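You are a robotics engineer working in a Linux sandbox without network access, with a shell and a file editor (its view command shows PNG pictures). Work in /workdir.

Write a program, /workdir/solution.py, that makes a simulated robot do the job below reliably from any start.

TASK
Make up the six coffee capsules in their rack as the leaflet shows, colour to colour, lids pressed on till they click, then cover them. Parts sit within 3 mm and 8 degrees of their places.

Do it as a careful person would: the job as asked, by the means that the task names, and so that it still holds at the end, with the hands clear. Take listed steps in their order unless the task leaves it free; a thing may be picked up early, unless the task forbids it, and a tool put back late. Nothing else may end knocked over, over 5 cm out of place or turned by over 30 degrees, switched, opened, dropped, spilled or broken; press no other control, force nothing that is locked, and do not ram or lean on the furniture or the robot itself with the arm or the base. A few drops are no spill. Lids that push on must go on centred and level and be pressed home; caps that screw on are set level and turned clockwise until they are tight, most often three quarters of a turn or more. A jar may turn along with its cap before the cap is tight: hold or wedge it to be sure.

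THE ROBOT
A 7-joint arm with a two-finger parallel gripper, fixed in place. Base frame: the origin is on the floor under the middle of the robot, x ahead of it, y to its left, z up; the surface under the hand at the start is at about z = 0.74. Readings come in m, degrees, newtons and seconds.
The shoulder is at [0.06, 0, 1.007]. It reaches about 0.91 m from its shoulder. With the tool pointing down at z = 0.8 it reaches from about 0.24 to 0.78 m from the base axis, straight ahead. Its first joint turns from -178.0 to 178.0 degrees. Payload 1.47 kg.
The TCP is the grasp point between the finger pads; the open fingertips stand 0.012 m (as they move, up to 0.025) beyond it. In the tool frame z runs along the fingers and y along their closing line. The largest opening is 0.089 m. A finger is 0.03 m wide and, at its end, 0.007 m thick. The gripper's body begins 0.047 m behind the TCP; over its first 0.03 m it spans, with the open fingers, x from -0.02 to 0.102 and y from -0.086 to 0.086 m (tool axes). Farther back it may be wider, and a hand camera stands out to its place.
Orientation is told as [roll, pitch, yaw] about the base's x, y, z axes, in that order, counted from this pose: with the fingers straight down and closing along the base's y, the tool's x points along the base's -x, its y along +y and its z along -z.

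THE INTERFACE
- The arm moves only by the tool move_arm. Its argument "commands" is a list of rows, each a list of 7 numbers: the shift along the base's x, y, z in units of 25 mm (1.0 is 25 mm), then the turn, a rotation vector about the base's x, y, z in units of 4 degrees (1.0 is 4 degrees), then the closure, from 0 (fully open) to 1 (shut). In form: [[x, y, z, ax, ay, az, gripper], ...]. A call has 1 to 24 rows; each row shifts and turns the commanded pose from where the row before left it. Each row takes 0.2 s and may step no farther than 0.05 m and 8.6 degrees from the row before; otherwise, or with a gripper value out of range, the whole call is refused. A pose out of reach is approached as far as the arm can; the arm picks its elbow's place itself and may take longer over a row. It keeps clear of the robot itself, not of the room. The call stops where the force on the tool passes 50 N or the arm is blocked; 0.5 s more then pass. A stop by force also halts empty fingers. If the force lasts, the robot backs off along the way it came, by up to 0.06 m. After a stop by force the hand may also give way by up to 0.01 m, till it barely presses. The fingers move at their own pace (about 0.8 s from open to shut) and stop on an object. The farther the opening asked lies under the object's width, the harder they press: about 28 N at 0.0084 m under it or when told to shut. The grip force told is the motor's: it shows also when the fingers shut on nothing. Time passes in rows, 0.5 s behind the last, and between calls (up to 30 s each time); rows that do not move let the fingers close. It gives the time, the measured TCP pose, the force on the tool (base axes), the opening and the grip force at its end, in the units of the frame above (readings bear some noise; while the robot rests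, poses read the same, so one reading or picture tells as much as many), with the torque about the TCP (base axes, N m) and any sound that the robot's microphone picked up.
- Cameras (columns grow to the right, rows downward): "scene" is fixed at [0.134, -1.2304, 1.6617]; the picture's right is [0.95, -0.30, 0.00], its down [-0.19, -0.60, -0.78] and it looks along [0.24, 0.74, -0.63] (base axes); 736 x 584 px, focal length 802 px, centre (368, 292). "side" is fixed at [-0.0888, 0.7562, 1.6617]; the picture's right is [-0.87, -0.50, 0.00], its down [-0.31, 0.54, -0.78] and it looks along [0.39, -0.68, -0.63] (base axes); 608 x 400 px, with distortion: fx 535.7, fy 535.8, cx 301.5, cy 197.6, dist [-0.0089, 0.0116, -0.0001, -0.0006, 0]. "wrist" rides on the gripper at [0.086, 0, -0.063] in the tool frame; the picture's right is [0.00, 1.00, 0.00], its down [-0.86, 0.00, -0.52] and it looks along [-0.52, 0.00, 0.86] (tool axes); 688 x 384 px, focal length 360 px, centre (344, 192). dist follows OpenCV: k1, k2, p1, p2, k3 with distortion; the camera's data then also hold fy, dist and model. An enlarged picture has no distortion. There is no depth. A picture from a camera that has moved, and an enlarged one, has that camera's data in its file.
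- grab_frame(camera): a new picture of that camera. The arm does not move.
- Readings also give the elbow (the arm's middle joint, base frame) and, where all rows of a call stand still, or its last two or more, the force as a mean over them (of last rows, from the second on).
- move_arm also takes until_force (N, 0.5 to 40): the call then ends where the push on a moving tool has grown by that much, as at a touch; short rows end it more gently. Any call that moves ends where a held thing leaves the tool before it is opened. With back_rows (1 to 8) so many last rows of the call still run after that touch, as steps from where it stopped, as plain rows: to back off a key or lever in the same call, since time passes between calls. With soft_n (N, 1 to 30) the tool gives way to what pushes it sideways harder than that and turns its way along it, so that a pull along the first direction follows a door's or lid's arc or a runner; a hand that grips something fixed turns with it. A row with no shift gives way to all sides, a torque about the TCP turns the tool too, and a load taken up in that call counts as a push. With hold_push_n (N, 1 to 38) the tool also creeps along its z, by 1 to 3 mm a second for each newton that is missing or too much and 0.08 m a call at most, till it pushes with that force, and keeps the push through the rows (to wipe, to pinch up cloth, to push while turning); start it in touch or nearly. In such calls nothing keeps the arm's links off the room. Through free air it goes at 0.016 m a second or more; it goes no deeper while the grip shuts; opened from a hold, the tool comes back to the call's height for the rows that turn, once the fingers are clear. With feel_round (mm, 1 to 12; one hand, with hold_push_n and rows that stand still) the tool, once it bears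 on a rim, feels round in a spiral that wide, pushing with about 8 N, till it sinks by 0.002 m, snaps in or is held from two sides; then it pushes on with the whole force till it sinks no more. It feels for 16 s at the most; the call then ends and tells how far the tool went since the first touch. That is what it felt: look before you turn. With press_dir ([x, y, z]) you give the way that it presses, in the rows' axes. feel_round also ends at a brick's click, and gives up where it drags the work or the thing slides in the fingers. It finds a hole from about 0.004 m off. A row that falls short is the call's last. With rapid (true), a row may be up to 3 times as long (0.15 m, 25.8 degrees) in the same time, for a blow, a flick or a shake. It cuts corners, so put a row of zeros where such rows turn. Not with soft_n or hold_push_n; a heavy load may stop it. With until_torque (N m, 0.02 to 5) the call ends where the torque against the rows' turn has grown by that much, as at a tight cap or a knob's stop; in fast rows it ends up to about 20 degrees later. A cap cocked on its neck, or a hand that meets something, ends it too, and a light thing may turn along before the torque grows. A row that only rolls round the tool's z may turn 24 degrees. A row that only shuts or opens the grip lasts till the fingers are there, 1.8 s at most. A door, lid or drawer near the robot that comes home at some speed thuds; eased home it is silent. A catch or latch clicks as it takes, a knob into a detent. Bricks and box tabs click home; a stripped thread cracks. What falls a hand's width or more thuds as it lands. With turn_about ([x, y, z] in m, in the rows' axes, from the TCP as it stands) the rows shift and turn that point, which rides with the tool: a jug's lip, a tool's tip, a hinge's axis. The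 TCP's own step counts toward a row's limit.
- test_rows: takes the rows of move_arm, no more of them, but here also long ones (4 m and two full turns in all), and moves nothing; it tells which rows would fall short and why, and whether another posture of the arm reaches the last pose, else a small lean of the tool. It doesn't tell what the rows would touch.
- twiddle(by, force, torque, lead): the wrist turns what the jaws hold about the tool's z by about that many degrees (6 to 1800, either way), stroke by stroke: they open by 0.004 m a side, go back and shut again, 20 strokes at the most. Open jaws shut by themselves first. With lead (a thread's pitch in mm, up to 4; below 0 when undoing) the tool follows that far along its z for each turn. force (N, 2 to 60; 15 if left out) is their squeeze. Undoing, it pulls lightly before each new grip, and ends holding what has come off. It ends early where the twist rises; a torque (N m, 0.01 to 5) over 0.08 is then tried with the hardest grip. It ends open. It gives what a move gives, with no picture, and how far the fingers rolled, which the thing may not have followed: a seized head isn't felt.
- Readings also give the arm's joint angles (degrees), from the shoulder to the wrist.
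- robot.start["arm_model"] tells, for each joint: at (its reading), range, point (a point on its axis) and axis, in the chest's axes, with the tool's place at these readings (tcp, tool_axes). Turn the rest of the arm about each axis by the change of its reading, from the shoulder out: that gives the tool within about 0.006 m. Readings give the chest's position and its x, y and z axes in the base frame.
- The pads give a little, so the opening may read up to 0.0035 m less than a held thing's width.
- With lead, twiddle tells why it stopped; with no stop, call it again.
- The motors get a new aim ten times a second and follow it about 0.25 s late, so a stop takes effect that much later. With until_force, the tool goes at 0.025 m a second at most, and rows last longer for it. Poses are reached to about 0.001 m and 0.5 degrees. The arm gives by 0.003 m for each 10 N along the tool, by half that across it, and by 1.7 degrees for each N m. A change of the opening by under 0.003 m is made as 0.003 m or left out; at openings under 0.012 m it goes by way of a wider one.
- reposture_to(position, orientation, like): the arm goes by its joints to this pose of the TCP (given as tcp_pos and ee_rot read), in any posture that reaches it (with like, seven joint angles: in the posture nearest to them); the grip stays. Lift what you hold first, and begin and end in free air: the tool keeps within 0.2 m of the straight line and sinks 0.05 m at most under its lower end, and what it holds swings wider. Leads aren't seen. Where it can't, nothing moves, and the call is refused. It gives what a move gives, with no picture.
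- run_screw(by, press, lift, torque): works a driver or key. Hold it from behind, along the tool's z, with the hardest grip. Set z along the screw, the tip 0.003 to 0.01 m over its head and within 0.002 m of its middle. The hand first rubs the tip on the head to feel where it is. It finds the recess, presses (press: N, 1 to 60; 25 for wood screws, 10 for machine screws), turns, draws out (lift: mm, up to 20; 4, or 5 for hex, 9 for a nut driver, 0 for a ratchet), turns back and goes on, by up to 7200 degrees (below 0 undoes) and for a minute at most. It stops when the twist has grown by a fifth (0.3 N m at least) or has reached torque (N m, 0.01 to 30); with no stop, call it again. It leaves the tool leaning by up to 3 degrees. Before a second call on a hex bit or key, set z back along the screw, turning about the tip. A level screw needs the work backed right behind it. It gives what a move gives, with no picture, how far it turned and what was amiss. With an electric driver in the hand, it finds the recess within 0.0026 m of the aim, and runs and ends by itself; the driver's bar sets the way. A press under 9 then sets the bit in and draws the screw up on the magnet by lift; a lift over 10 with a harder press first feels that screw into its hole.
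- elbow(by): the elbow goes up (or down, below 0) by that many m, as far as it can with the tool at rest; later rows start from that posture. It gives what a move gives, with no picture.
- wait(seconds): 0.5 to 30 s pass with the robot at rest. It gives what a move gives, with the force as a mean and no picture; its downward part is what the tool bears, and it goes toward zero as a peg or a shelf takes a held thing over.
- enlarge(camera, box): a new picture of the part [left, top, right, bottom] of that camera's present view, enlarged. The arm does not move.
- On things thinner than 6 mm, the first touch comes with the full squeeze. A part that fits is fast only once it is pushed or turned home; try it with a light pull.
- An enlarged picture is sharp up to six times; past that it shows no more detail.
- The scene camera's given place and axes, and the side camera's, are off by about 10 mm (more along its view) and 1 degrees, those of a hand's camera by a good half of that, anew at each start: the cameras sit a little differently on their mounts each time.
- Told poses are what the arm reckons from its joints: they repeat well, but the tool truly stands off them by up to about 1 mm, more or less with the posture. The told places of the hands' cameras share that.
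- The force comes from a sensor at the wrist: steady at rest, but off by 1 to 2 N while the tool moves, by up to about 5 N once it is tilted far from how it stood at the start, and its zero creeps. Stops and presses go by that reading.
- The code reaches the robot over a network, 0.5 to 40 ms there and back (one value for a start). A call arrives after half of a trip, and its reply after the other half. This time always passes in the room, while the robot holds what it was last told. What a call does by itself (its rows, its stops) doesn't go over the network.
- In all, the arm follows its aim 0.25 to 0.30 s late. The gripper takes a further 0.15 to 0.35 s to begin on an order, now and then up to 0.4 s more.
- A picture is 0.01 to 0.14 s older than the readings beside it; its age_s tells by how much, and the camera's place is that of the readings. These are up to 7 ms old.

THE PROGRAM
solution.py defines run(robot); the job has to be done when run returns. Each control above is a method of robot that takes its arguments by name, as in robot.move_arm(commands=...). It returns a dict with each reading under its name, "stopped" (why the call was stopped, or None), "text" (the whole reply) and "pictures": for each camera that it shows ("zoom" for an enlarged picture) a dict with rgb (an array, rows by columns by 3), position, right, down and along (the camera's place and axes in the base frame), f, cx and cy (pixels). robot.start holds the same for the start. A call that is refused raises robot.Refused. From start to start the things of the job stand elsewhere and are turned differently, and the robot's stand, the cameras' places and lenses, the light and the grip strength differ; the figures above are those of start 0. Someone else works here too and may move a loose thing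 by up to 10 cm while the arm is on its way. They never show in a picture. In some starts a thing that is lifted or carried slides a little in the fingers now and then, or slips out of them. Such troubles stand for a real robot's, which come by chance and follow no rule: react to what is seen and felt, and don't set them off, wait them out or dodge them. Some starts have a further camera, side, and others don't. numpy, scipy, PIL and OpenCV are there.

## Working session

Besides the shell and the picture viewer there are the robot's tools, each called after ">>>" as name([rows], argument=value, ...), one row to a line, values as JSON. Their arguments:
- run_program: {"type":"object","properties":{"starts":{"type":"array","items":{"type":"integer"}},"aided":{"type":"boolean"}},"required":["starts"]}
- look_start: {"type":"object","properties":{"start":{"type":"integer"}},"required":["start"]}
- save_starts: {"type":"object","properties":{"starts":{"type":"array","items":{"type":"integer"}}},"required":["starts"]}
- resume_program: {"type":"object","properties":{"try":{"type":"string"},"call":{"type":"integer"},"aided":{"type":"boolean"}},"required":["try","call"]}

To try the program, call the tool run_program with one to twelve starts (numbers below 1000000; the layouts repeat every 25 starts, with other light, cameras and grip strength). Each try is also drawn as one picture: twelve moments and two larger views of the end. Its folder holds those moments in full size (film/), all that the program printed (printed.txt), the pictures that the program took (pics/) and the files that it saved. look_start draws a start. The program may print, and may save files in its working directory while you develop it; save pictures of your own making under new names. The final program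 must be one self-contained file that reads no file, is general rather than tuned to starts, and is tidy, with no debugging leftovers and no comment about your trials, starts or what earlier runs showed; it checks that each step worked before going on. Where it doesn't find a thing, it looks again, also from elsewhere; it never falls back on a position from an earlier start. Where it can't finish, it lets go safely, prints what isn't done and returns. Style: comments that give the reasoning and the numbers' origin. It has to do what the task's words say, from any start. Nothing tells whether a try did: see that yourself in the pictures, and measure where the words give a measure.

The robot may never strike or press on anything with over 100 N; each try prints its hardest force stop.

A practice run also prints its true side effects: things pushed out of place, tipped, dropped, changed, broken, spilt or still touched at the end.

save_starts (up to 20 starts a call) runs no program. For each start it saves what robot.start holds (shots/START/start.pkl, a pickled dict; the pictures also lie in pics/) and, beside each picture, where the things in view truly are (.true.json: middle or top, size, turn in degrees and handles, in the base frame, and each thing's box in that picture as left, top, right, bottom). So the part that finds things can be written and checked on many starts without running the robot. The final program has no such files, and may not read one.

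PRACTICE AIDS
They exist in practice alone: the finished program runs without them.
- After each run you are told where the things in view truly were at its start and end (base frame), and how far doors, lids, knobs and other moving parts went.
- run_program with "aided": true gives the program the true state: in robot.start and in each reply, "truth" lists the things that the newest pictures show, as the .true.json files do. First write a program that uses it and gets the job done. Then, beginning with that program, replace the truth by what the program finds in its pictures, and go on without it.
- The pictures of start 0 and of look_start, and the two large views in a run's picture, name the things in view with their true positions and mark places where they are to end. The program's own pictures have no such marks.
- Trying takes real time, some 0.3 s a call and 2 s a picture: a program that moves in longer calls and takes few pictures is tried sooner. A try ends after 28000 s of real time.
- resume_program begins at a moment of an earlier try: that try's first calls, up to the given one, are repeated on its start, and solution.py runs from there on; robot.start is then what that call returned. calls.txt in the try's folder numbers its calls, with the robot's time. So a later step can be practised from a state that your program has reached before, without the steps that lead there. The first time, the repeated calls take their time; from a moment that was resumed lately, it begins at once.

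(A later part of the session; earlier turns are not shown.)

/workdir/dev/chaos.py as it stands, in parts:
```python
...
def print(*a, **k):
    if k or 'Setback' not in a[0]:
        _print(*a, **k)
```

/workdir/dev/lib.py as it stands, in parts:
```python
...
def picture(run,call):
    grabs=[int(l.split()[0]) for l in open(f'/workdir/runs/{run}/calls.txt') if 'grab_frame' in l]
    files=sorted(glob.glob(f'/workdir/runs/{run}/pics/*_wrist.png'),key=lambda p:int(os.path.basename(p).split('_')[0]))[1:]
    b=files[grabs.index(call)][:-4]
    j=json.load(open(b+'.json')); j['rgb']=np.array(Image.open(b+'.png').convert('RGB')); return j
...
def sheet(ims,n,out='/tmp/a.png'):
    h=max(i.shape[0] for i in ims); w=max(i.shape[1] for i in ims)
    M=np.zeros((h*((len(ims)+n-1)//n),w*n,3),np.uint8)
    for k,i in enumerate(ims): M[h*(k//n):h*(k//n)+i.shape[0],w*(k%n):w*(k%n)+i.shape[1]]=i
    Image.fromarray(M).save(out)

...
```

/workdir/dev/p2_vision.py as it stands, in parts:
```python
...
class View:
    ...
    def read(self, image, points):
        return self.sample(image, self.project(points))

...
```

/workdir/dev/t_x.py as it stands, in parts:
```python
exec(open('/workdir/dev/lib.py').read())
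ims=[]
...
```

```bash
cd /workdir; cat dev/p6_arm.py dev/p5_stray.py
```

```text
# ---------------------------------------------------------------------------
# The arm
# ---------------------------------------------------------------------------

class Arm:
    """Moves by stances, and keeps track of the pose last commanded."""

    def __init__(self, robot):
        self.robot = robot
        self.reading = robot.start
        self.aim = self.tool
        self.opening = WIDEST
        self.heard_click = False

    @property
    def tool(self):
        angles = Rotation.from_euler("xyz", self.reading["ee_rot"], degrees=True)
        return Pose(np.array(self.reading["tcp_pos"], float), angles.as_matrix() @ FINGERS_DOWN)

    @property
    def stance(self):
        return Stance.of(self.aim)

    @property
    def gap(self):
        return self.reading["finger_gap"]

    @property
    def force(self):
        return np.array(self.reading["wrist_force"], float)

    @property
    def torque(self):
        return np.array(self.reading["ft_torque"], float)

    @property
    def is_twisted(self):
        """Whether the elbow has drifted far to one side, or the wrist is turning over."""
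        _, _, upper_arm, _, forearm, wrist, _ = self.reading["joint angles"]
        return abs(upper_arm) > 60 or abs(forearm) > 60 or wrist < 0

    def call(self, control, **arguments):
        try:
            reply = getattr(self.robot, control)(**arguments)
        except self.robot.Refused as refusal:
            raise Trouble(f"{control} was refused ({refusal})") from None
        note_call(control, reply, arguments)  #DBG
        sounds = [line for line in reply["text"].splitlines() if line.startswith("heard")]
        self.heard_click |= any("snap" in sound or "click" in sound for sound in sounds)
        return reply

    def picture(self):
        return self.call("grab_frame", camera="wrist")["pictures"]["wrist"]

    def follow(self, stances, **options):
        """Run one row for each stance. Tells whether all of them ran."""
        closure = float(np.clip(1 - self.opening / WIDEST, 0, 1))
        for first in range(0, len(stances), 24):
            rows, aim = [], self.aim
            for stance in stances[first:first + 24]:
                twist = Rotation.from_matrix(stance.pose.axes @ aim.axes.T).as_rotvec(degrees=True)
                rows.append([*np.round([*(stance.point - aim.origin) / 0.025, *twist / 4], 5).tolist(), closure])
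                aim = stance.pose
            self.reading = self.call("move_arm", commands=rows, **options)
            self.aim = self.tool if self.reading["stopped"] else aim
            if self.reading["stopped"]:
                return False
        return True

    def go(self, *goals, stride=0.04):
        """Through free air."""
        if not self.follow([step for here, there in zip((self.stance, *goals), goals)
                            for step in here.way_to(there, stride)]):
            raise Trouble(f"the arm stopped on its way ({self.reading['stopped']})")
        # Poses are reached to about 1 mm, which is averaged out. More is what a push has left in the commanded pose.
        miss = self.aim.inverse() @ self.tool
        apart = np.linalg.norm(miss.origin)
        change = np.concatenate([miss.origin, Rotation.from_matrix(miss.axes).as_rotvec()])
        self.aim = self.aim.nudged(change * (0.25 if apart < 0.0015 else 1.0))
        if apart > 0.008:
            raise Trouble("the arm fell short")

    def feel(self, goal, force, stride):
        """Toward a stance until something pushes back that hard. Tells whether it did."""
        return not self.follow(self.stance.way_to(goal, stride), until_force=force)

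    def ease_down(self, about, twist=0.0):
        """Bear down with 5 N for 2.4 s while giving way sideways, so that a chamfer can guide the load.

        Meanwhile the hand turns to and fro by twist, about the upright line through a point.
        """
        angles = twist * np.array([0, 0, 0.5, 1, 0.5, 0, -0.5, -1, -0.5, 0, 0, 0])
        self.follow([self.stance.turned(angle, about) for angle in angles],
                    hold_push_n=5, soft_n=1, press_dir=[0, 0, -1])
        self.aim = self.tool

    def grip(self, opening):
        self.opening = opening
        self.follow([self.stance])

    def unwind(self, stance):
        """Go there by the joints, ending with the elbow upright over the shoulder."""
        bearing, _, _, swing, _ = stance.polar
        angles = Rotation.from_matrix(stance.pose.axes @ FINGERS_DOWN).as_euler("xyz", degrees=True)
        self.reading = self.call("reposture_to", position=stance.point.tolist(), orientation=angles.tolist(),
                                 like=[bearing, -5, 0, 100, 0, 75, 180 - swing])
        self.aim = self.tool
# ---------------------------------------------------------------------------
# Parts in any pose: pictures are compared with what the scene should look like
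# ---------------------------------------------------------------------------

PLAIN, FAINT = 0.35, 0.15       # scores that a part reaches even on its own colour, and one deep in its place
RIM = 0.3                       # half of what rim_shows gives for the faintest rim, a gold one


def allowing(*shades):
    return np.isin(SHADES, shades).astype(np.float32)


def surfaces(part):
    """For each of a part's solids, the shades that it may show."""
    shades = {"paint": [part.colour], "hollow": [part.colour, "dark"], "paper": ["pale"], "foil": ["pale", "dark"]}
    return np.array([allowing(*shades[surface]) for *_, surface in part.kind.solids])


def cast(part, eyes, rays, grown=0.0):
    """How far along each ray a part is met (infinite for a miss), and which of its solids."""
    (x, y, z), (dx, dy, dz) = part.pose.into(eyes).T, (rays @ part.pose.axes + 1e-9).T
    steep = dx * dx + dy * dy
    nearest = -(x * dx + y * dy) / steep
    passing = (x + nearest * dx) ** 2 + (y + nearest * dy) ** 2
    depths = []
    for radius, low, high, _ in part.kind.solids:
        chord = np.sqrt(np.maximum((radius + grown) ** 2 - passing, 0) / steep)
        ends = (low - grown - z) / dz, (high + grown - z) / dz
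        enters, leaves = np.maximum(nearest - chord, np.minimum(*ends)), np.minimum(nearest + chord, np.maximum(*ends))
        depths.append(np.where(enters < leaves, enters, np.inf))
    solid = np.argmin(depths, axis=0)
    # A ray goes on into a cup's mouth, far enough to meet a pad in it.
    hollow = np.array([surface == "hollow" for *_, surface in part.kind.solids])
    return np.min(depths, axis=0) + 0.008 * hollow[solid], solid


def backdrop(scene, eyes, rays):
    """What the known things put at the end of each ray: how far it is, and the shades that it may show."""
    eye, ray = scene.rack.into(eyes), rays @ scene.rack.axes
    depth = eye[:, 2] / np.maximum(-ray[:, 2], 1e-6)
    top, base = (eye + ray * (depth * (1 + below / eye[:, 2]))[:, None] for below in (0.0, HOLE_DEPTH))
    from_hole = distance(top[:, None], HOLES).min(1)
    on_block = (np.abs(top[:, :2]) < BLOCK_HALF).all(1)
    row = np.abs(np.where(on_block, top[:, 1], base[:, 1])[:, None] - HOLES[::2, 1]).argmin(1)
    on_label = (np.abs(base[:, 0] - LABEL_X) < LABEL_HALF[0]) & (np.abs(base[:, 1] - HOLES[2 * row, 1]) < LABEL_HALF[1])
    printed = np.where(on_block, (from_hole > HOLE_RADIUS) & (from_hole < RING_RADIUS + 0.001), on_label)
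    shades = allowing("pale", "dark") + printed[:, None] * np.array([allowing(colour) for colour in scene.rows])[row]
    depth[~on_block | (from_hole < HOLE_RADIUS)] = np.inf
    for part in scene.placed + [part for part in scene.loose if part in scene.waiting(part.sort)]:
        met, solid = cast(part, eyes, rays)
        nearer = met < depth
        depth[nearer], shades[nearer] = met[nearer], surfaces(part)[solid[nearer]]
    return depth, shades


def unexplained(view, scene, sort):
    """A map of where a picture shows the shades of such a part, and nothing known accounts for them."""
    columns, rows = (np.arange(1.0, size, 2) for size in view.size)
    pixels = lattice(rows, columns)[:, ::-1]
    _, shades = backdrop(scene, np.tile(view.camera.origin, (len(pixels), 1)), view.rays(pixels))
    kind, colour = sort
    surplus = np.zeros(view.rgb.shape[:2], np.float32)
    # Against a cup or a ring of its own colour, only a pad's paper or a lid's foil stands out.
    for shade in [colour, "pale"] if kind in (PAD, LID) else [colour]:
        known = np.maximum(shades[:, SHADES.index(shade)], pixels[:, 1] > view.finger_row).reshape(len(rows), -1)
        surplus += view.maps[shade] * (1 - cv2.resize(cv2.dilate(known, np.ones((3, 3))), tuple(view.size.tolist())))
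    return cv2.morphologyEx(surplus, cv2.MORPH_OPEN, np.ones((3, 3)))


class Evidence:
    """The rays of some pictures that pass a point: what each shows, and what the scene has it show."""

    def __init__(self, views, scene, around):
        eyes, rays, seen = [], [], []
        offsets = lattice(*[np.arange(-0.036, 0.036, 0.0012)] * 2)
        offsets = offsets[np.hypot(*offsets.T) < 0.036]
        for view in views:
            pixels = view.project(around) + offsets * view.pixels_per_metre(around)
            pixels = pixels[view.contains(pixels) & (pixels[:, 1] < view.finger_row)]
            eyes.append(np.tile(view.camera.origin, (len(pixels), 1)))
            rays.append(view.rays(pixels))
            seen.append(np.column_stack([view.sample(view.maps[shade], pixels) for shade in SHADES]))
        self.eyes, self.rays, self.seen = np.vstack(eyes), np.vstack(rays), np.vstack(seen)
        self.depth, self.expected = backdrop(scene, self.eyes, self.rays)

    def changes(self, part):
        """The rays that a part would take over, and how their shades would change."""
        met, solid = cast(part, self.eyes, self.rays)
        taken = met < self.depth
        return taken, surfaces(part)[solid[taken]] - self.expected[taken]

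    def gain(self, part):
        """By how many rays the pictures agree better with the part there."""
        taken, change = self.changes(part)
        return float((self.seen[taken] * change).sum())

    def score(self, part):
        """That gain as a share of what it could be, less for more of the part's colour just round it."""
        taken, change = self.changes(part)
        # The table's edge is of the knob's wood and not much wider, so a knob has to stand well alone.
        margin = 0.012 if part.kind is COVER else 0.004
        around = np.isfinite(cast(part, self.eyes, self.rays, grown=margin)[0]) & ~taken
        surplus = (self.seen * (1 - self.expected))[around] @ allowing(part.colour)
        telling = change.clip(0) @ allowing(part.colour, "pale")
        return min((self.gain(part) - surplus.sum()) / max(telling.sum(), 100), 1.0)


def seen_seated(view, scene, place):
    """The part in that place, scored by how well it would agree with a picture: about -1 if it is not there."""
    part = scene.seated(place)
    evidence = Evidence([view], scene, part.middle)
    # A pad has 2 mm of play in its cup, and its paper rim is hardly wider than that.
    shifts = [np.zeros(3), *circle(8) * 0.0012] if part.kind is PAD else [np.zeros(3)]
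    return replace(part, score=max(evidence.score(replace(part, pose=part.pose @ Pose.level(*by))) for by in shifts))


def mouth_shows(views, pose):
    """Above zero if a cup in this pose looks open at its top, below zero if at its foot.

    Light and shade vary across the open end, and hardly at all across the closed one.
    """
    face = np.vstack([circle(count) * radius for count, radius in ((6, 0.004), (12, 0.008), (20, 0.012))])
    verdict = 0.0
    for view in views:
        sight = pose.into(view.camera.origin) - CUP.middle
        facing = sight[2] / np.linalg.norm(sight)
        light = np.log(view.read(view.rgb, pose.out(face + UP * CUP.body[int(facing > 0)])).max(1) + 5)
        if abs(facing) > 0.2:
            verdict += facing * (min(np.ptp(np.percentile(light, (10, 90))), 0.8) - 0.4)
    return verdict


def rim_shows(view, pose):
    """How much lighter (log) a cup's far rim is than the shade just inside it: 0.6 or more for a true rim."""
    out = circle(36)
    far = out[out @ pose.into(view.camera.origin) < 0]
    inside, *rim = (np.log(view.read(view.rgb, pose.out(far * radius + UP * CUP.body[1])).max(1) + 5)
                    for radius in (0.0115, 0.0148, 0.0155, 0.0162))
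    return float(np.median(np.max(rim, axis=0) - inside))


def find_stray(views, scene, sort, around):
    """The pose in which a part of that sort best explains the pictures near a point, and how well."""
    kind, colour = sort
    # Its middle is about where the unexplained colour of all pictures comes together.
    steps = np.arange(-0.03, 0.031, 0.003)
    points = lattice(around[0] + steps, around[1] + steps, scene.table + np.arange(0.005, 0.065, 0.003))
    heat = sum(view.read(cv2.GaussianBlur(unexplained(view, scene, sort), (0, 0),
                                          0.6 * kind.radius * view.pixels_per_metre(around)), points) for view in views)
    middle = points[np.argmax(heat - np.linalg.norm(points - around, axis=1))]
    evidence = Evidence(views, scene, middle)

    def placed(centre):
        return Part(kind, colour, centre @ Pose.level(*-kind.middle), standing=False)

    def climb(centre, strides):
        """Step along and about its axes as long as that gains; a radian is about as much as its radius."""
        best = evidence.gain(placed(centre))
        for stride in strides:
            moves = np.vstack([sign * np.diag([1, 1, 1, 1 / kind.radius, 1 / kind.radius, 0])[:5] for sign in (1, -1)])
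            while True:
                trials = [(evidence.gain(placed(moved)), moved) for moved in map(centre.nudged, moves * stride)]
                gain, moved = max(trials, key=lambda trial: trial[0])
                if gain <= best:
                    break
                best, centre = gain, moved
        return best, centre

    tilts = [(0, 0), (180, 0)] + [(tilt, way) for tilt in (45, 90, 135) for way in range(0, 360, 60)]
    rough = [climb(Pose(middle, turn("z", way) @ turn("y", tilt)), [0.003]) for tilt, way in tilts]
    rough.sort(key=lambda found: -found[0])
    _, centre = max((climb(centre, [0.002, 0.001, 0.0005]) for _, centre in rough[:4]), key=lambda found: found[0])

    # A pad is the same at both ends; a cup's outline is. The knob is too small to show the cover's tilt.
    if (kind is PAD and centre.tilt > 90) or (kind is CUP and mouth_shows(views, placed(centre).pose) < 0):
        centre = Pose(centre.origin, centre.axes @ turn("x", 180))
    part = placed(Pose.level(*centre.origin) if kind is COVER else centre)
    # Within the ring of its own colour a cup has hardly any outline; only its rim tells that it is seated.
    # A cocked cup's rim lies near the seated one's, so the seated one has to show far better.
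    for seated in map(scene.seated, scene.open_places(sort) if kind is CUP else []):
        rims, rival = ([rim_shows(view, each.pose) for view in views] for each in (seated, part))
        if distance(seated.middle, part.middle) < 0.008 and min(rims) > RIM and sum(rims) > 2 * sum(rival):
            part = seated
    return replace(part, score=evidence.score(part))
```

```bash
cd /workdir; cat > /tmp/s18.py <<'E'
exec(open('/workdir/dev/lib.py').read())
run='035_start18'
lines=[l.split() for l in open(f'/workdir/runs/{run}/calls.txt')]
grabs=[(int(l[0]),float(l[1])) for l in lines if 'grab_frame' in l]
print(len(grabs))
sel=[g for g in grabs if 470<=g[1]<=700]
print(sel)
ims=[]
for c,t in sel[:42]:
    p=picture(run,c); im=cv2.resize(p['rgb'],None,fx=.42,fy=.42,interpolation=cv2.INTER_AREA)
    cv2.putText(im,f"{c} {t:.0f}",(3,14),0,.5,(255,0,255),1); ims.append(im)
sheet(ims,6)
E
python3 /tmp/s18.py
```

```text
156
[(405, 480.2), (409, 485.2), (419, 499.4), (422, 503.9), (424, 506.4), (426, 509.0), (435, 519.2), (438, 523.4), (440, 526.2), (442, 528.7), (451, 541.1), (454, 544.2), (457, 549.1), (459, 552.3), (461, 554.8), (470, 566.6), (473, 571.9), (475, 574.5), (477, 577.1), (486, 587.6), (489, 591.9), (491, 594.5), (493, 597.2), (502, 609.5), (505, 612.6), (508, 617.5), (511, 621.4), (514, 625.3), (523, 636.7), (526, 641.0), (528, 643.8), (531, 647.4), (540, 660.8), (543, 665.7), (545, 669.0), (547, 672.2), (556, 684.3), (559, 687.4), (562, 692.7), (564, 695.4), (566, 698.6)]
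```

View /tmp/a.png

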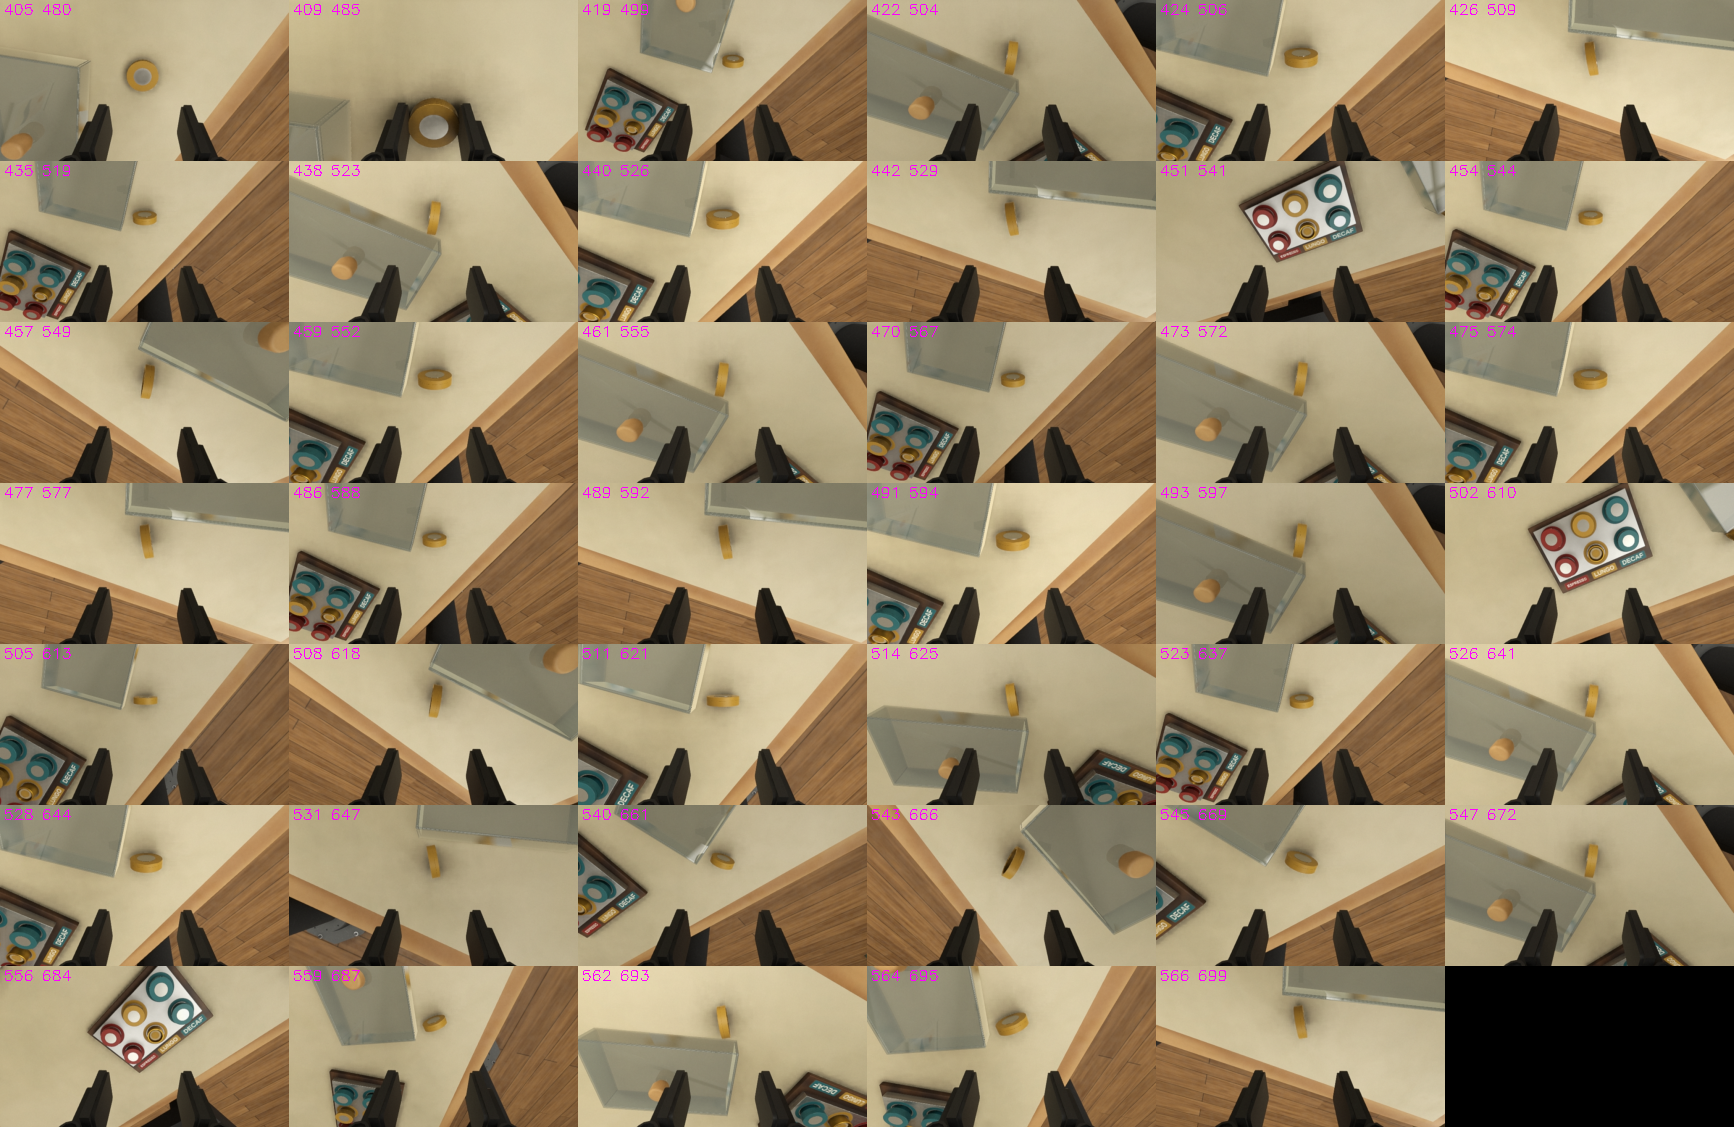

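```bash
cd /workdir; sed -n 405,470p runs/035_start18/calls.txt | tr '\n' ';' | cut -c1-2500; cat > solution.py <<'E'
import numpy as np
def run(robot):
    print(robot.start["text"])
    for t in robot.start.get("truth", []):
        if "lid" in str(t): print(t)
    robot.grab_frame(camera="wrist")
    for o in (0.036, 0.031):
        r = robot.move_arm(commands=[[0,0,0,0,0,0,1-o/0.0889]])
        print(o, r["finger_gap"], r["finger_force"], r["wrist_force"], r["stopped"])
        g = robot.grab_frame(camera="wrist")
        for t in g.get("truth", []):
            if "gold" in str(t) and "lid" in str(t): print(t)
E
```

```text
405 480.2 s grab_frame;406 481.2 s move_arm;407 483.4 s move_arm;408 485.2 s move_arm;409 485.2 s grab_frame;410 486.6 s move_arm;411 488.6 s move_arm;412 490.7 s move_arm;413 493.6 s move_arm;414 495.3 s move_arm;415 496.5 s move_arm;416 497.4 s move_arm;417 498.4 s move_arm;418 499.4 s move_arm;419 499.4 s grab_frame;420 502.9 s move_arm;421 503.9 s move_arm;422 503.9 s grab_frame;423 506.4 s move_arm;424 506.4 s grab_frame;425 509.0 s move_arm;426 509.0 s grab_frame;427 512.7 s move_arm;428 513.4 s move_arm;429 514.4 s move_arm;430 515.6 s move_arm;431 516.4 s move_arm;432 517.3 s move_arm;433 518.4 s move_arm;434 519.2 s move_arm;435 519.2 s grab_frame;436 522.5 s move_arm;437 523.4 s move_arm;438 523.4 s grab_frame;439 526.2 s move_arm;440 526.2 s grab_frame;441 528.7 s move_arm;442 528.7 s grab_frame;443 533.1 s move_arm;444 533.8 s move_arm;445 534.8 s move_arm;446 536.1 s move_arm;447 536.8 s move_arm;448 537.8 s move_arm;449 538.9 s move_arm;450 541.1 s move_arm;451 541.1 s grab_frame;452 543.3 s move_arm;453 544.2 s move_arm;454 544.2 s grab_frame;455 548.2 s move_arm;456 549.1 s move_arm;457 549.1 s grab_frame;458 552.3 s move_arm;459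 552.3 s grab_frame;460 554.8 s move_arm;461 554.8 s grab_frame;462 559.3 s move_arm;463 560.1 s move_arm;464 561.0 s move_arm;465 562.1 s move_arm;466 562.9 s move_arm;467 563.8 s move_arm;468 564.9 s move_arm;469 566.6 s move_arm;470 566.6 s grab_frame;
```

>>> resume_program(try="035_start18", call=429, aided=true)

```text
start 18: the program ran to its end; ended at 516 s after 5 calls; force stops 0; side effects: none; picture: runs/036_start18/film.png
truly, at the start (base frame, m): red capsule cup middle [0.297, -0.117, 0.753], turned -3.0 degrees; red coffee pad middle [0.39, 0.033, 0.749], turned 172.0 degrees; red capsule cup middle [0.278, 0.083, 0.753], turned 111.0 degrees; red coffee pad middle [0.45, 0.114, 0.749], turned -71.0 degrees; gold capsule cup middle [0.44, 0.0, 0.753], turned 17.0 degrees; gold coffee pad middle [0.319, 0.142, 0.749], turned -104.0 degrees; gold capsule cup middle [0.584, 0.108, 0.753], turned -53.0 degrees; gold coffee pad middle [0.339, 0.064, 0.749], turned 11.0 degrees; teal capsule cup middle [0.311, -0.254, 0.753], turned 98.0 degrees; teal coffee pad middle [0.593, -0.037, 0.749], turned 144.0 degrees; teal capsule cup middle [0.321, -0.06, 0.753], turned 154.0 degrees; teal coffee pad middle [0.346, 0.015, 0.749], turned 91.0 degrees; clear cover middle [0.575, -0.56, 0.769], turned -71.0 degrees; red capsule lid middle [0.65, -0.253, 0.745], turned -78.0 degrees; red capsule lid middle [0.304, -0.413, 0.745], turned -21.0 degrees; gold capsule lid middle [0.398, -0.642, 0.745], turned 106.0 degrees
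truly, at the end (base frame, m): red capsule cup middle [0.465, -0.134, 0.763], turned 40.0 degrees; red coffee pad middle [0.526, -0.134, 0.763], turned 153.0 degrees; red capsule cup middle [0.526, -0.135, 0.763], turned 74.0 degrees; red coffee pad middle [0.465, -0.135, 0.763], turned -105.0 degrees; gold capsule cup middle [0.525, -0.2, 0.763], turned -6.0 degrees; gold coffee pad middle [0.466, -0.2, 0.763], turned -157.0 degrees; gold capsule cup middle [0.465, -0.2, 0.763], turned -91.0 degrees; gold coffee pad middle [0.524, -0.201, 0.763], turned -26.0 degrees; teal capsule cup middle [0.465, -0.266, 0.763], turned 110.0 degrees; teal coffee pad middle [0.465, -0.265, 0.763], turned 112.0 degrees; teal capsule cup middle [0.525, -0.266, 0.763], turned 131.0 degrees; teal coffee pad middle [0.525, -0.266, 0.763], turned 0.0 degrees; clear cover middle [0.491, -0.511, 0.769], turned -72.0 degrees; red capsule lid middle [0.465, -0.134, 0.775], turned -94.0 degrees; red capsule lid middle [0.526, -0.135, 0.775], turned 22.0 degrees; gold capsule lid middle [0.378, -0.472, 0.76], turned -145.0 degrees
t: 514.4
tcp_pos: [0.3788, -0.4725, 0.8074]
ee_rot: [-0.2, 0.1, 124.9]
wrist_force: [-0.7, 0.2, 0.3]
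ft_torque: [-0.03, -0.1, 0.01]
finger_gap: 0.0524
finger_force: 0.0
joint angles: [-49.4, 30.3, -7.5, 103.4, 5.5, 46.5, -4.6]
elbow: [0.18, -0.1511, 1.2342]
joints allow a turn about the tool's z of: [210.0, -210.0]
chest position: [0.0001, -0.0001, 1.0069]
chest axes: [[1.0, 0.0, 0.0], [0.0, 1.0, 0.0], [0.0, 0.0, 1.0]]
{'name': 'red capsule lid', 'centre': [0.465, -0.134, 0.775], 'size': [0.04, 0.04, 0.01], 'yaw': -94.0, 'tilt': 0, 'foot_top_z': [0.77, 0.78]}
{'name': 'red capsule lid', 'centre': [0.526, -0.135, 0.775], 'size': [0.04, 0.04, 0.01], 'yaw': 22.0, 'tilt': 0, 'foot_top_z': [0.77, 0.78]}
{'name': 'gold capsule lid', 'centre': [0.378, -0.472, 0.76], 'size': [0.04, 0.04, 0.01], 'yaw': -145.0, 'tilt': 90, 'foot_top_z': [0.732, 0.788]}
0.036 0.0364 0.0 [-0.5, 0.2, 0.0] None
{'name': 'gold capsule lid', 'centre': [0.378, -0.472, 0.76], 'size': [0.04, 0.04, 0.01], 'yaw': -145.0, 'tilt': 90, 'foot_top_z': [0.732, 0.788]}
0.031 0.0313 0.1 [-0.5, -0.1, -0.1] None
{'name': 'gold capsule lid', 'centre': [0.378, -0.472, 0.76], 'size': [0.04, 0.04, 0.01], 'yaw': -145.0, 'tilt': 90, 'foot_top_z': [0.732, 0.788]}
```

```bash
cd /workdir; cat > solution.py <<'E'
import numpy as np
def show(r):
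    print(r["tcp_pos"], r["ee_rot"], r["finger_gap"], r["finger_force"], r["wrist_force"], r["ft_torque"], r["stopped"])
def run(robot):
    show(robot.start)
    c = 1-0.052/0.0889
    r = robot.move_arm(commands=[[0,0,-0.175,0,0,0,c]]*8, until_force=4)
    show(r); print(r["text"])
    g = robot.grab_frame(camera="wrist")
    robot.enlarge(camera="scene", box=[300,250,520,420])
    for t in g.get("truth", []):
        if "gold" in str(t) and "lid" in str(t): print(t)
    for o in (0.036,):
        r = robot.move_arm(commands=[[0,0,0,0,0,0,1-o/0.0889]])
        show(r)
        g = robot.grab_frame(camera="wrist")
        for t in g.get("truth", []):
            if "gold" in str(t) and "lid" in str(t): print(t)
E
```

```text
(no output)
```

>>> resume_program(try="035_start18", call=429, aided=true)

```text
start 18: the program ran to its end; ended at 517 s after 5 calls; force stops 0; side effects: none; picture: runs/037_start18/film.png
truly, at the start (base frame, m): red capsule cup middle [0.297, -0.117, 0.753], turned -3.0 degrees; red coffee pad middle [0.39, 0.033, 0.749], turned 172.0 degrees; red capsule cup middle [0.278, 0.083, 0.753], turned 111.0 degrees; red coffee pad middle [0.45, 0.114, 0.749], turned -71.0 degrees; gold capsule cup middle [0.44, 0.0, 0.753], turned 17.0 degrees; gold coffee pad middle [0.319, 0.142, 0.749], turned -104.0 degrees; gold capsule cup middle [0.584, 0.108, 0.753], turned -53.0 degrees; gold coffee pad middle [0.339, 0.064, 0.749], turned 11.0 degrees; teal capsule cup middle [0.311, -0.254, 0.753], turned 98.0 degrees; teal coffee pad middle [0.593, -0.037, 0.749], turned 144.0 degrees; teal capsule cup middle [0.321, -0.06, 0.753], turned 154.0 degrees; teal coffee pad middle [0.346, 0.015, 0.749], turned 91.0 degrees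; clear cover middle [0.575, -0.56, 0.769], turned -71.0 degrees; red capsule lid middle [0.65, -0.253, 0.745], turned -78.0 degrees; red capsule lid middle [0.304, -0.413, 0.745], turned -21.0 degrees; gold capsule lid middle [0.398, -0.642, 0.745], turned 106.0 degrees
truly, at the end (base frame, m): red capsule cup middle [0.465, -0.134, 0.763], turned 40.0 degrees; red capsule cup middle [0.526, -0.135, 0.763], turned 74.0 degrees; gold capsule cup middle [0.525, -0.2, 0.763], turned -6.0 degrees; gold coffee pad middle [0.466, -0.2, 0.763], turned -157.0 degrees; gold capsule cup middle [0.465, -0.2, 0.763], turned -91.0 degrees; teal capsule cup middle [0.465, -0.266, 0.763], turned 110.0 degrees; teal capsule cup middle [0.525, -0.266, 0.763], turned 131.0 degrees; clear cover middle [0.491, -0.512, 0.769], turned -71.0 degrees; red capsule lid middle [0.465, -0.134, 0.775], turned -94.0 degrees; red capsule lid middle [0.526, -0.135, 0.775], turned 22.0 degrees; gold capsule lid middle [0.378, -0.472, 0.76], turned -145.0 degrees; gold capsule lid middle [0.525, -0.2, 0.775], turned 16.0 degrees; teal capsule lid middle [0.525, -0.266, 0.775], turned -174.0 degrees; teal capsule lid middle [0.465, -0.266, 0.775], turned -56.0 degrees; filling rack middle [0.485, -0.2, 0.751], turned -90.0 degrees
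[0.3788, -0.4725, 0.8074] [-0.2, 0.1, 124.9] 0.0524 0.0 [-0.7, 0.2, 0.3] [-0.03, -0.1, 0.01] None
[0.3783, -0.4724, 0.7992] [-0.2, 0.0, 124.9] 0.0524 0.1 [-1.2, 0.3, 1.0] [0.0, -0.11, 0.02] stopped in row 4: the force on the tool changed by as much as was asked; the commanded pose now lies on the row's line, as far along as the tool got
t: 515.6
tcp_pos: [0.3783, -0.4724, 0.7992]
ee_rot: [-0.2, 0.0, 124.9]
wrist_force: [-1.2, 0.3, 1.0]
ft_torque: [0.0, -0.11, 0.02]
finger_gap: 0.0524
finger_force: 0.1
joint angles: [-49.4, 31.1, -7.5, 103.7, 5.8, 45.5, -4.9]
elbow: [0.1821, -0.1531, 1.231]
joints allow a turn about the tool's z of: [210.0, -210.0]
chest position: [0.0001, -0.0001, 1.0069]
chest axes: [[1.0, 0.0, 0.0], [0.0, 1.0, 0.0], [0.0, 0.0, 1.0]]
stopped in row 4: the force on the tool changed by as much as was asked; the commanded pose now lies on the row's line, as far along as the tool got
{'name': 'gold capsule lid', 'centre': [0.378, -0.472, 0.76], 'size': [0.04, 0.04, 0.01], 'yaw': -145.0, 'tilt': 90, 'foot_top_z': [0.732, 0.788]}
{'name': 'gold capsule lid', 'centre': [0.525, -0.2, 0.775], 'size': [0.04, 0.04, 0.01], 'yaw': 16.0, 'tilt': 0, 'foot_top_z': [0.77, 0.78]}
[0.3783, -0.4723, 0.7991] [-0.2, 0.0, 124.9] 0.0364 0.0 [-0.4, 0.0, 0.2] [0.0, -0.05, 0.0] None
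{'name': 'gold capsule lid', 'centre': [0.378, -0.472, 0.76], 'size': [0.04, 0.04, 0.01], 'yaw': -145.0, 'tilt': 90, 'foot_top_z': [0.732, 0.788]}
{'name': 'gold capsule lid', 'centre': [0.525, -0.2, 0.775], 'size': [0.04, 0.04, 0.01], 'yaw': 16.0, 'tilt': 0, 'foot_top_z': [0.77, 0.78]}
```

```bash
cd /workdir; cp dev/final_035.py solution.py; ls runs/037_start18/pics; cat dev/p4_scene.py; python3 - <<'E'
from PIL import Image
import glob
fs=sorted(glob.glob('/workdir/runs/037_start18/pics/*.png'))
print(fs)
E
```

```text
478_wrist.json
478_wrist.png
479_zoom.json
479_zoom.png
481_wrist.json
481_wrist.png
# ---------------------------------------------------------------------------
# What is known of the table
# ---------------------------------------------------------------------------

@dataclass(eq=False)
class Place:
    """Where one part belongs; spot is in the rack's frame."""
    kind: Kind
    colour: str
    spot: np.ndarray
    filled: bool = False
    clicked: bool = False

    @property
    def sort(self):
        return self.kind, self.colour


class Scene:
    def __init__(self, rack, rows):
        self.table = NOMINAL_TABLE
        self.rack, self.rows = rack, rows
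        self.leaflet = self.field = None
        self.loose = []                         # the parts that are not in their places yet
        # In the leaflet's order. A row's far hole comes first, so that no part passes over a finished one.
        self.places = [Place(kind, rows[index // 2], HOLES[index])
                       for kind in (CUP, PAD, LID) for index in (1, 3, 5, 0, 2, 4)]
        self.places.append(Place(COVER, "wood", np.zeros(3)))

    # -- The parts -------------------------------------------------------------

    def open_places(self, sort):
        return [place for place in self.places if place.sort == sort and not place.filled]

    def waiting(self, sort):
        """The loose parts of a kind and colour; if more seem to be there than can be, the surest."""
        parts = sorted((part for part in self.loose if part.sort == sort), key=lambda part: -part.score)
        return parts[:len(self.open_places(sort))]

    def lacks(self, sort):
        return len(self.waiting(sort)) < len(self.open_places(sort))

    def seated(self, place):
        """The part as it would sit in that place."""
        return Part(place.kind, place.colour, self.rack @ Pose.level(*place.spot[:2], place.kind.seat))

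    @property
    def placed(self):
        return [self.seated(place) for place in self.places if place.filled]

    def doubt_below(self, place):
        """If a pad or a lid does not fit, what it should rest on may sit badly, and is to be found anew."""
        for other in self.places:
            if (place.kind, other.kind) in ((PAD, CUP), (LID, PAD)) and distance(other.spot, place.spot) < 0.001:
                other.filled = False

    def update(self, view, seen):
        """Take over the standing parts that a picture shows, and forget those that it shows to be gone."""
        self.loose = [part for part in self.loose if not part.is_gone_from(view)]
        for part in seen:
            rivals = [other for other in self.loose if distance(part.middle, other.middle) < SAME_SPOT]
            # What was examined from three sides, or told from another kind more surely, is known better.
            if all(other.standing and (other.sort == part.sort or other.score < part.score) for other in rivals):
                self.loose = [part] + [other for other in self.loose if other not in rivals]

    def place_of(self, part):
        """The open place in which a part sits, or None."""
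        # The task's 3 mm and 8 degrees. A pad is seen less well in its cup, but has no room to sit badly so deep.
        off, tilt = (0.006, 25) if part.kind is PAD else (0.003, 8)
        return next((place for place in self.open_places(part.sort) if part.pose.tilt < tilt
                     and np.linalg.norm(part.middle - self.seated(place).middle) < off), None)

    def admit(self, part):
        """Take over a part that has been examined: it may have come to rest in its place by itself."""
        self.loose = [other for other in self.loose
                      if other.colour != part.colour or np.linalg.norm(other.middle - part.middle) > SAME_SPOT / 2]
        place = self.place_of(part)
        if place:
            place.filled = True
            return
        on_table = abs(part.middle[2] - part.kind.middle[2] - self.table) < 0.003
        part.standing = on_table and part.pose.tilt < 8
        if part.standing:
            part.pose = Pose.level(*part.middle[:2], self.table)
        elif on_table and part.pose.tilt > 150:
            # So low it can only be flat on its head, though its plain underside shows that poorly.
            part.pose = Pose.level(*part.middle[:2], self.table + part.kind.body[1]) @ Pose(np.zeros(3), turn("x", 180))
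        self.loose.append(part)

    # -- The table top ---------------------------------------------------------

    def mark_field(self):
        """Wherever things stand, and between them, there is table."""
        corners = self.rack.out(lattice(BASE_X, (-BASE_HALF_Y, BASE_HALF_Y), [0.0]))
        self.field = ConvexHull(np.vstack([corners, *(part.pose.out(part.hull) for part in self.loose)])[:, :2])

    def within_field(self, points):
        """How far points lie inside the field's border."""
        return -(points[..., :2] @ self.field.equations[:, :2].T + self.field.equations[:, 2]).max(-1)

    def ground(self, cell):
        """Points on the table, over the field and a little beyond."""
        bounds = zip(self.field.min_bound, self.field.max_bound)
        points = lattice(*(np.arange(low - 0.1, high + 0.1, cell) for low, high in bounds), [self.table])
        return points[self.within_field(points) > -0.1]

    def is_in_front(self, point):
        """Whether a part could be there: within reach, and not where the leaflet is."""
        x, y, _ = self.leaflet.into(point) if self.leaflet else (-1, 0, 0)
        return distance(point, SHOULDER) < 0.92 and (x < 0 or abs(y) > LEAFLET_HALF)

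    def is_open_table(self, point):
        x, y, _ = self.rack.into(point)
        return self.is_in_front(point) and not (BASE_X[0] < x < BASE_X[1] and abs(y) < BASE_HALF_Y)

    # -- Keeping clear ---------------------------------------------------------

    def gaps(self, points, besides=None):
        """How far each point is from anything but the table top and the part besides."""
        local = self.rack.into(points)
        # The robot's column is some 0.13 thick.
        gaps = [distance(points, SHOULDER) - 0.09,
                from_box(local, (BASE_X[0], -BASE_HALF_Y, -1), (BASE_X[1], BASE_HALF_Y, -HOLE_DEPTH)),
                from_box(local, (-BLOCK_HALF[0], -BLOCK_HALF[1], -1), (*BLOCK_HALF, 0))]
        gaps += [part.gaps(points) for part in self.loose + self.placed if part is not besides]
        if self.leaflet:
            x, y, z = self.leaflet.into(points).T
            sine, cosine = np.sin(LEAFLET_SLOPE), np.cos(LEAFLET_SLOPE)
            gaps.append(outside(z * cosine - x * sine, np.abs(y) - LEAFLET_HALF, z - LEAFLET_LENGTH * sine) - 0.003)
        return np.min(gaps, axis=0)

    def room(self, stances, shape, besides=None):
        """The least gap of a shape in the tool frame at these stances; below zero if one is out of reach."""
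        if not all(stance.reachable for stance in stances):
            return -1.0
        return self.gaps(np.vstack([stance.pose.out(shape) for stance in stances]), besides).min()

    def route(self, start, goal, shape):
        """The corners of a clear way: up, across and down; if need be higher, or nearer the robot."""
        def room_between(here, there):
            return self.room([here, *here.way_to(there, 0.015)], shape)

        hang = max(end.point[2] - end.pose.out(shape)[:, 2].min() for end in (start, goal))
        lowest = max(start.point[2], goal.point[2], self.table + TRAVEL_HEIGHT + hang)
        inner = min(start.polar[1], goal.polar[1])
        # No leg needs more room than the end that it touches has.
        ends = [min(self.gaps(end.pose.out(shape)).min(), 0.015) - 0.002 for end in (start, goal)]
        for rise in (0.0, 0.04, 0.1, 0.2):
            for widest in (np.inf, inner, max(inner - 0.1, 0.3)):
                corners = [Stance.from_polar(bearing, min(radius, widest), lowest + rise, swing, lean)
                           for bearing, radius, _, swing, lean in (start.polar, goal.polar)] + [goal]
                legs = [leg for leg in zip([start] + corners, corners, (ends[0], max(min(ends), 0.0), ends[1]))
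                        if not leg[0].is_near(leg[1])]
                if all(room_between(here, there) >= needed for here, there, needed in legs):
                    return [there for _, there, _ in legs]
        raise Trouble("there is no clear way")

    def track(self, start, goal, part):
        """Stances from start to goal that carry a part over bare table as far as can be.

        What falls on the table stays upright. What falls on other things tips
        over, and in a wrong cup or off the table it is lost.
        """
        cell = 0.012
        ground = self.ground(cell)
        risk = 0.15 + ramp(self.gaps(ground) - part.kind.radius, 0.02, 0.0)
        risk += 3 * ramp(self.within_field(ground), 0.02, -0.02)
        risk += 3 * ramp(distance(ground, SHOULDER), *np.add(max(start.polar[1], goal.polar[1], 0.66), (0.0, 0.02)))
        for place in self.places:
            if place.kind is part.kind and place not in self.open_places(part.sort):
                risk += 3 * ramp(distance(ground, self.rack.out(place.spot)), 0.04, 0.02)

        one, other = cKDTree(ground).query_pairs(2.3 * cell, output_type="ndarray").T
        costs = distance(ground[one], ground[other]) * (risk[one] + risk[other])
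        first, last = (distance(ground, end.point).argmin() for end in (start, goal))
        _, nexts = dijkstra(coo_matrix((costs, (one, other)), shape=[len(ground)] * 2).tocsr(),
                            directed=False, indices=last, return_predecessors=True)
        nodes = [first]
        while nexts[nodes[-1]] >= 0:
            nodes.append(nexts[nodes[-1]])

        path = np.vstack([start.point, gaussian_filter1d(ground[nodes], 0.7, axis=0, mode="nearest")[1:-1], goal.point])
        gone = np.append(0, np.cumsum(distance(path[1:], path[:-1]) + 1e-9))
        stances = []
        for share in np.linspace(0, 1, int(gone[-1] / 0.027) + 2)[1:]:
            _, _, z, swing, lean = start.polar + (goal.polar - start.polar) * share
            point = np.array([*(np.interp(share * gone[-1], gone, path[:, k]) for k in (0, 1)), z])
            stances.append(Stance(point, azimuth(point) + swing, lean))
        return stances
['/workdir/runs/037_start18/pics/478_wrist.png', '/workdir/runs/037_start18/pics/479_zoom.png', '/workdir/runs/037_start18/pics/481_wrist.png']
```

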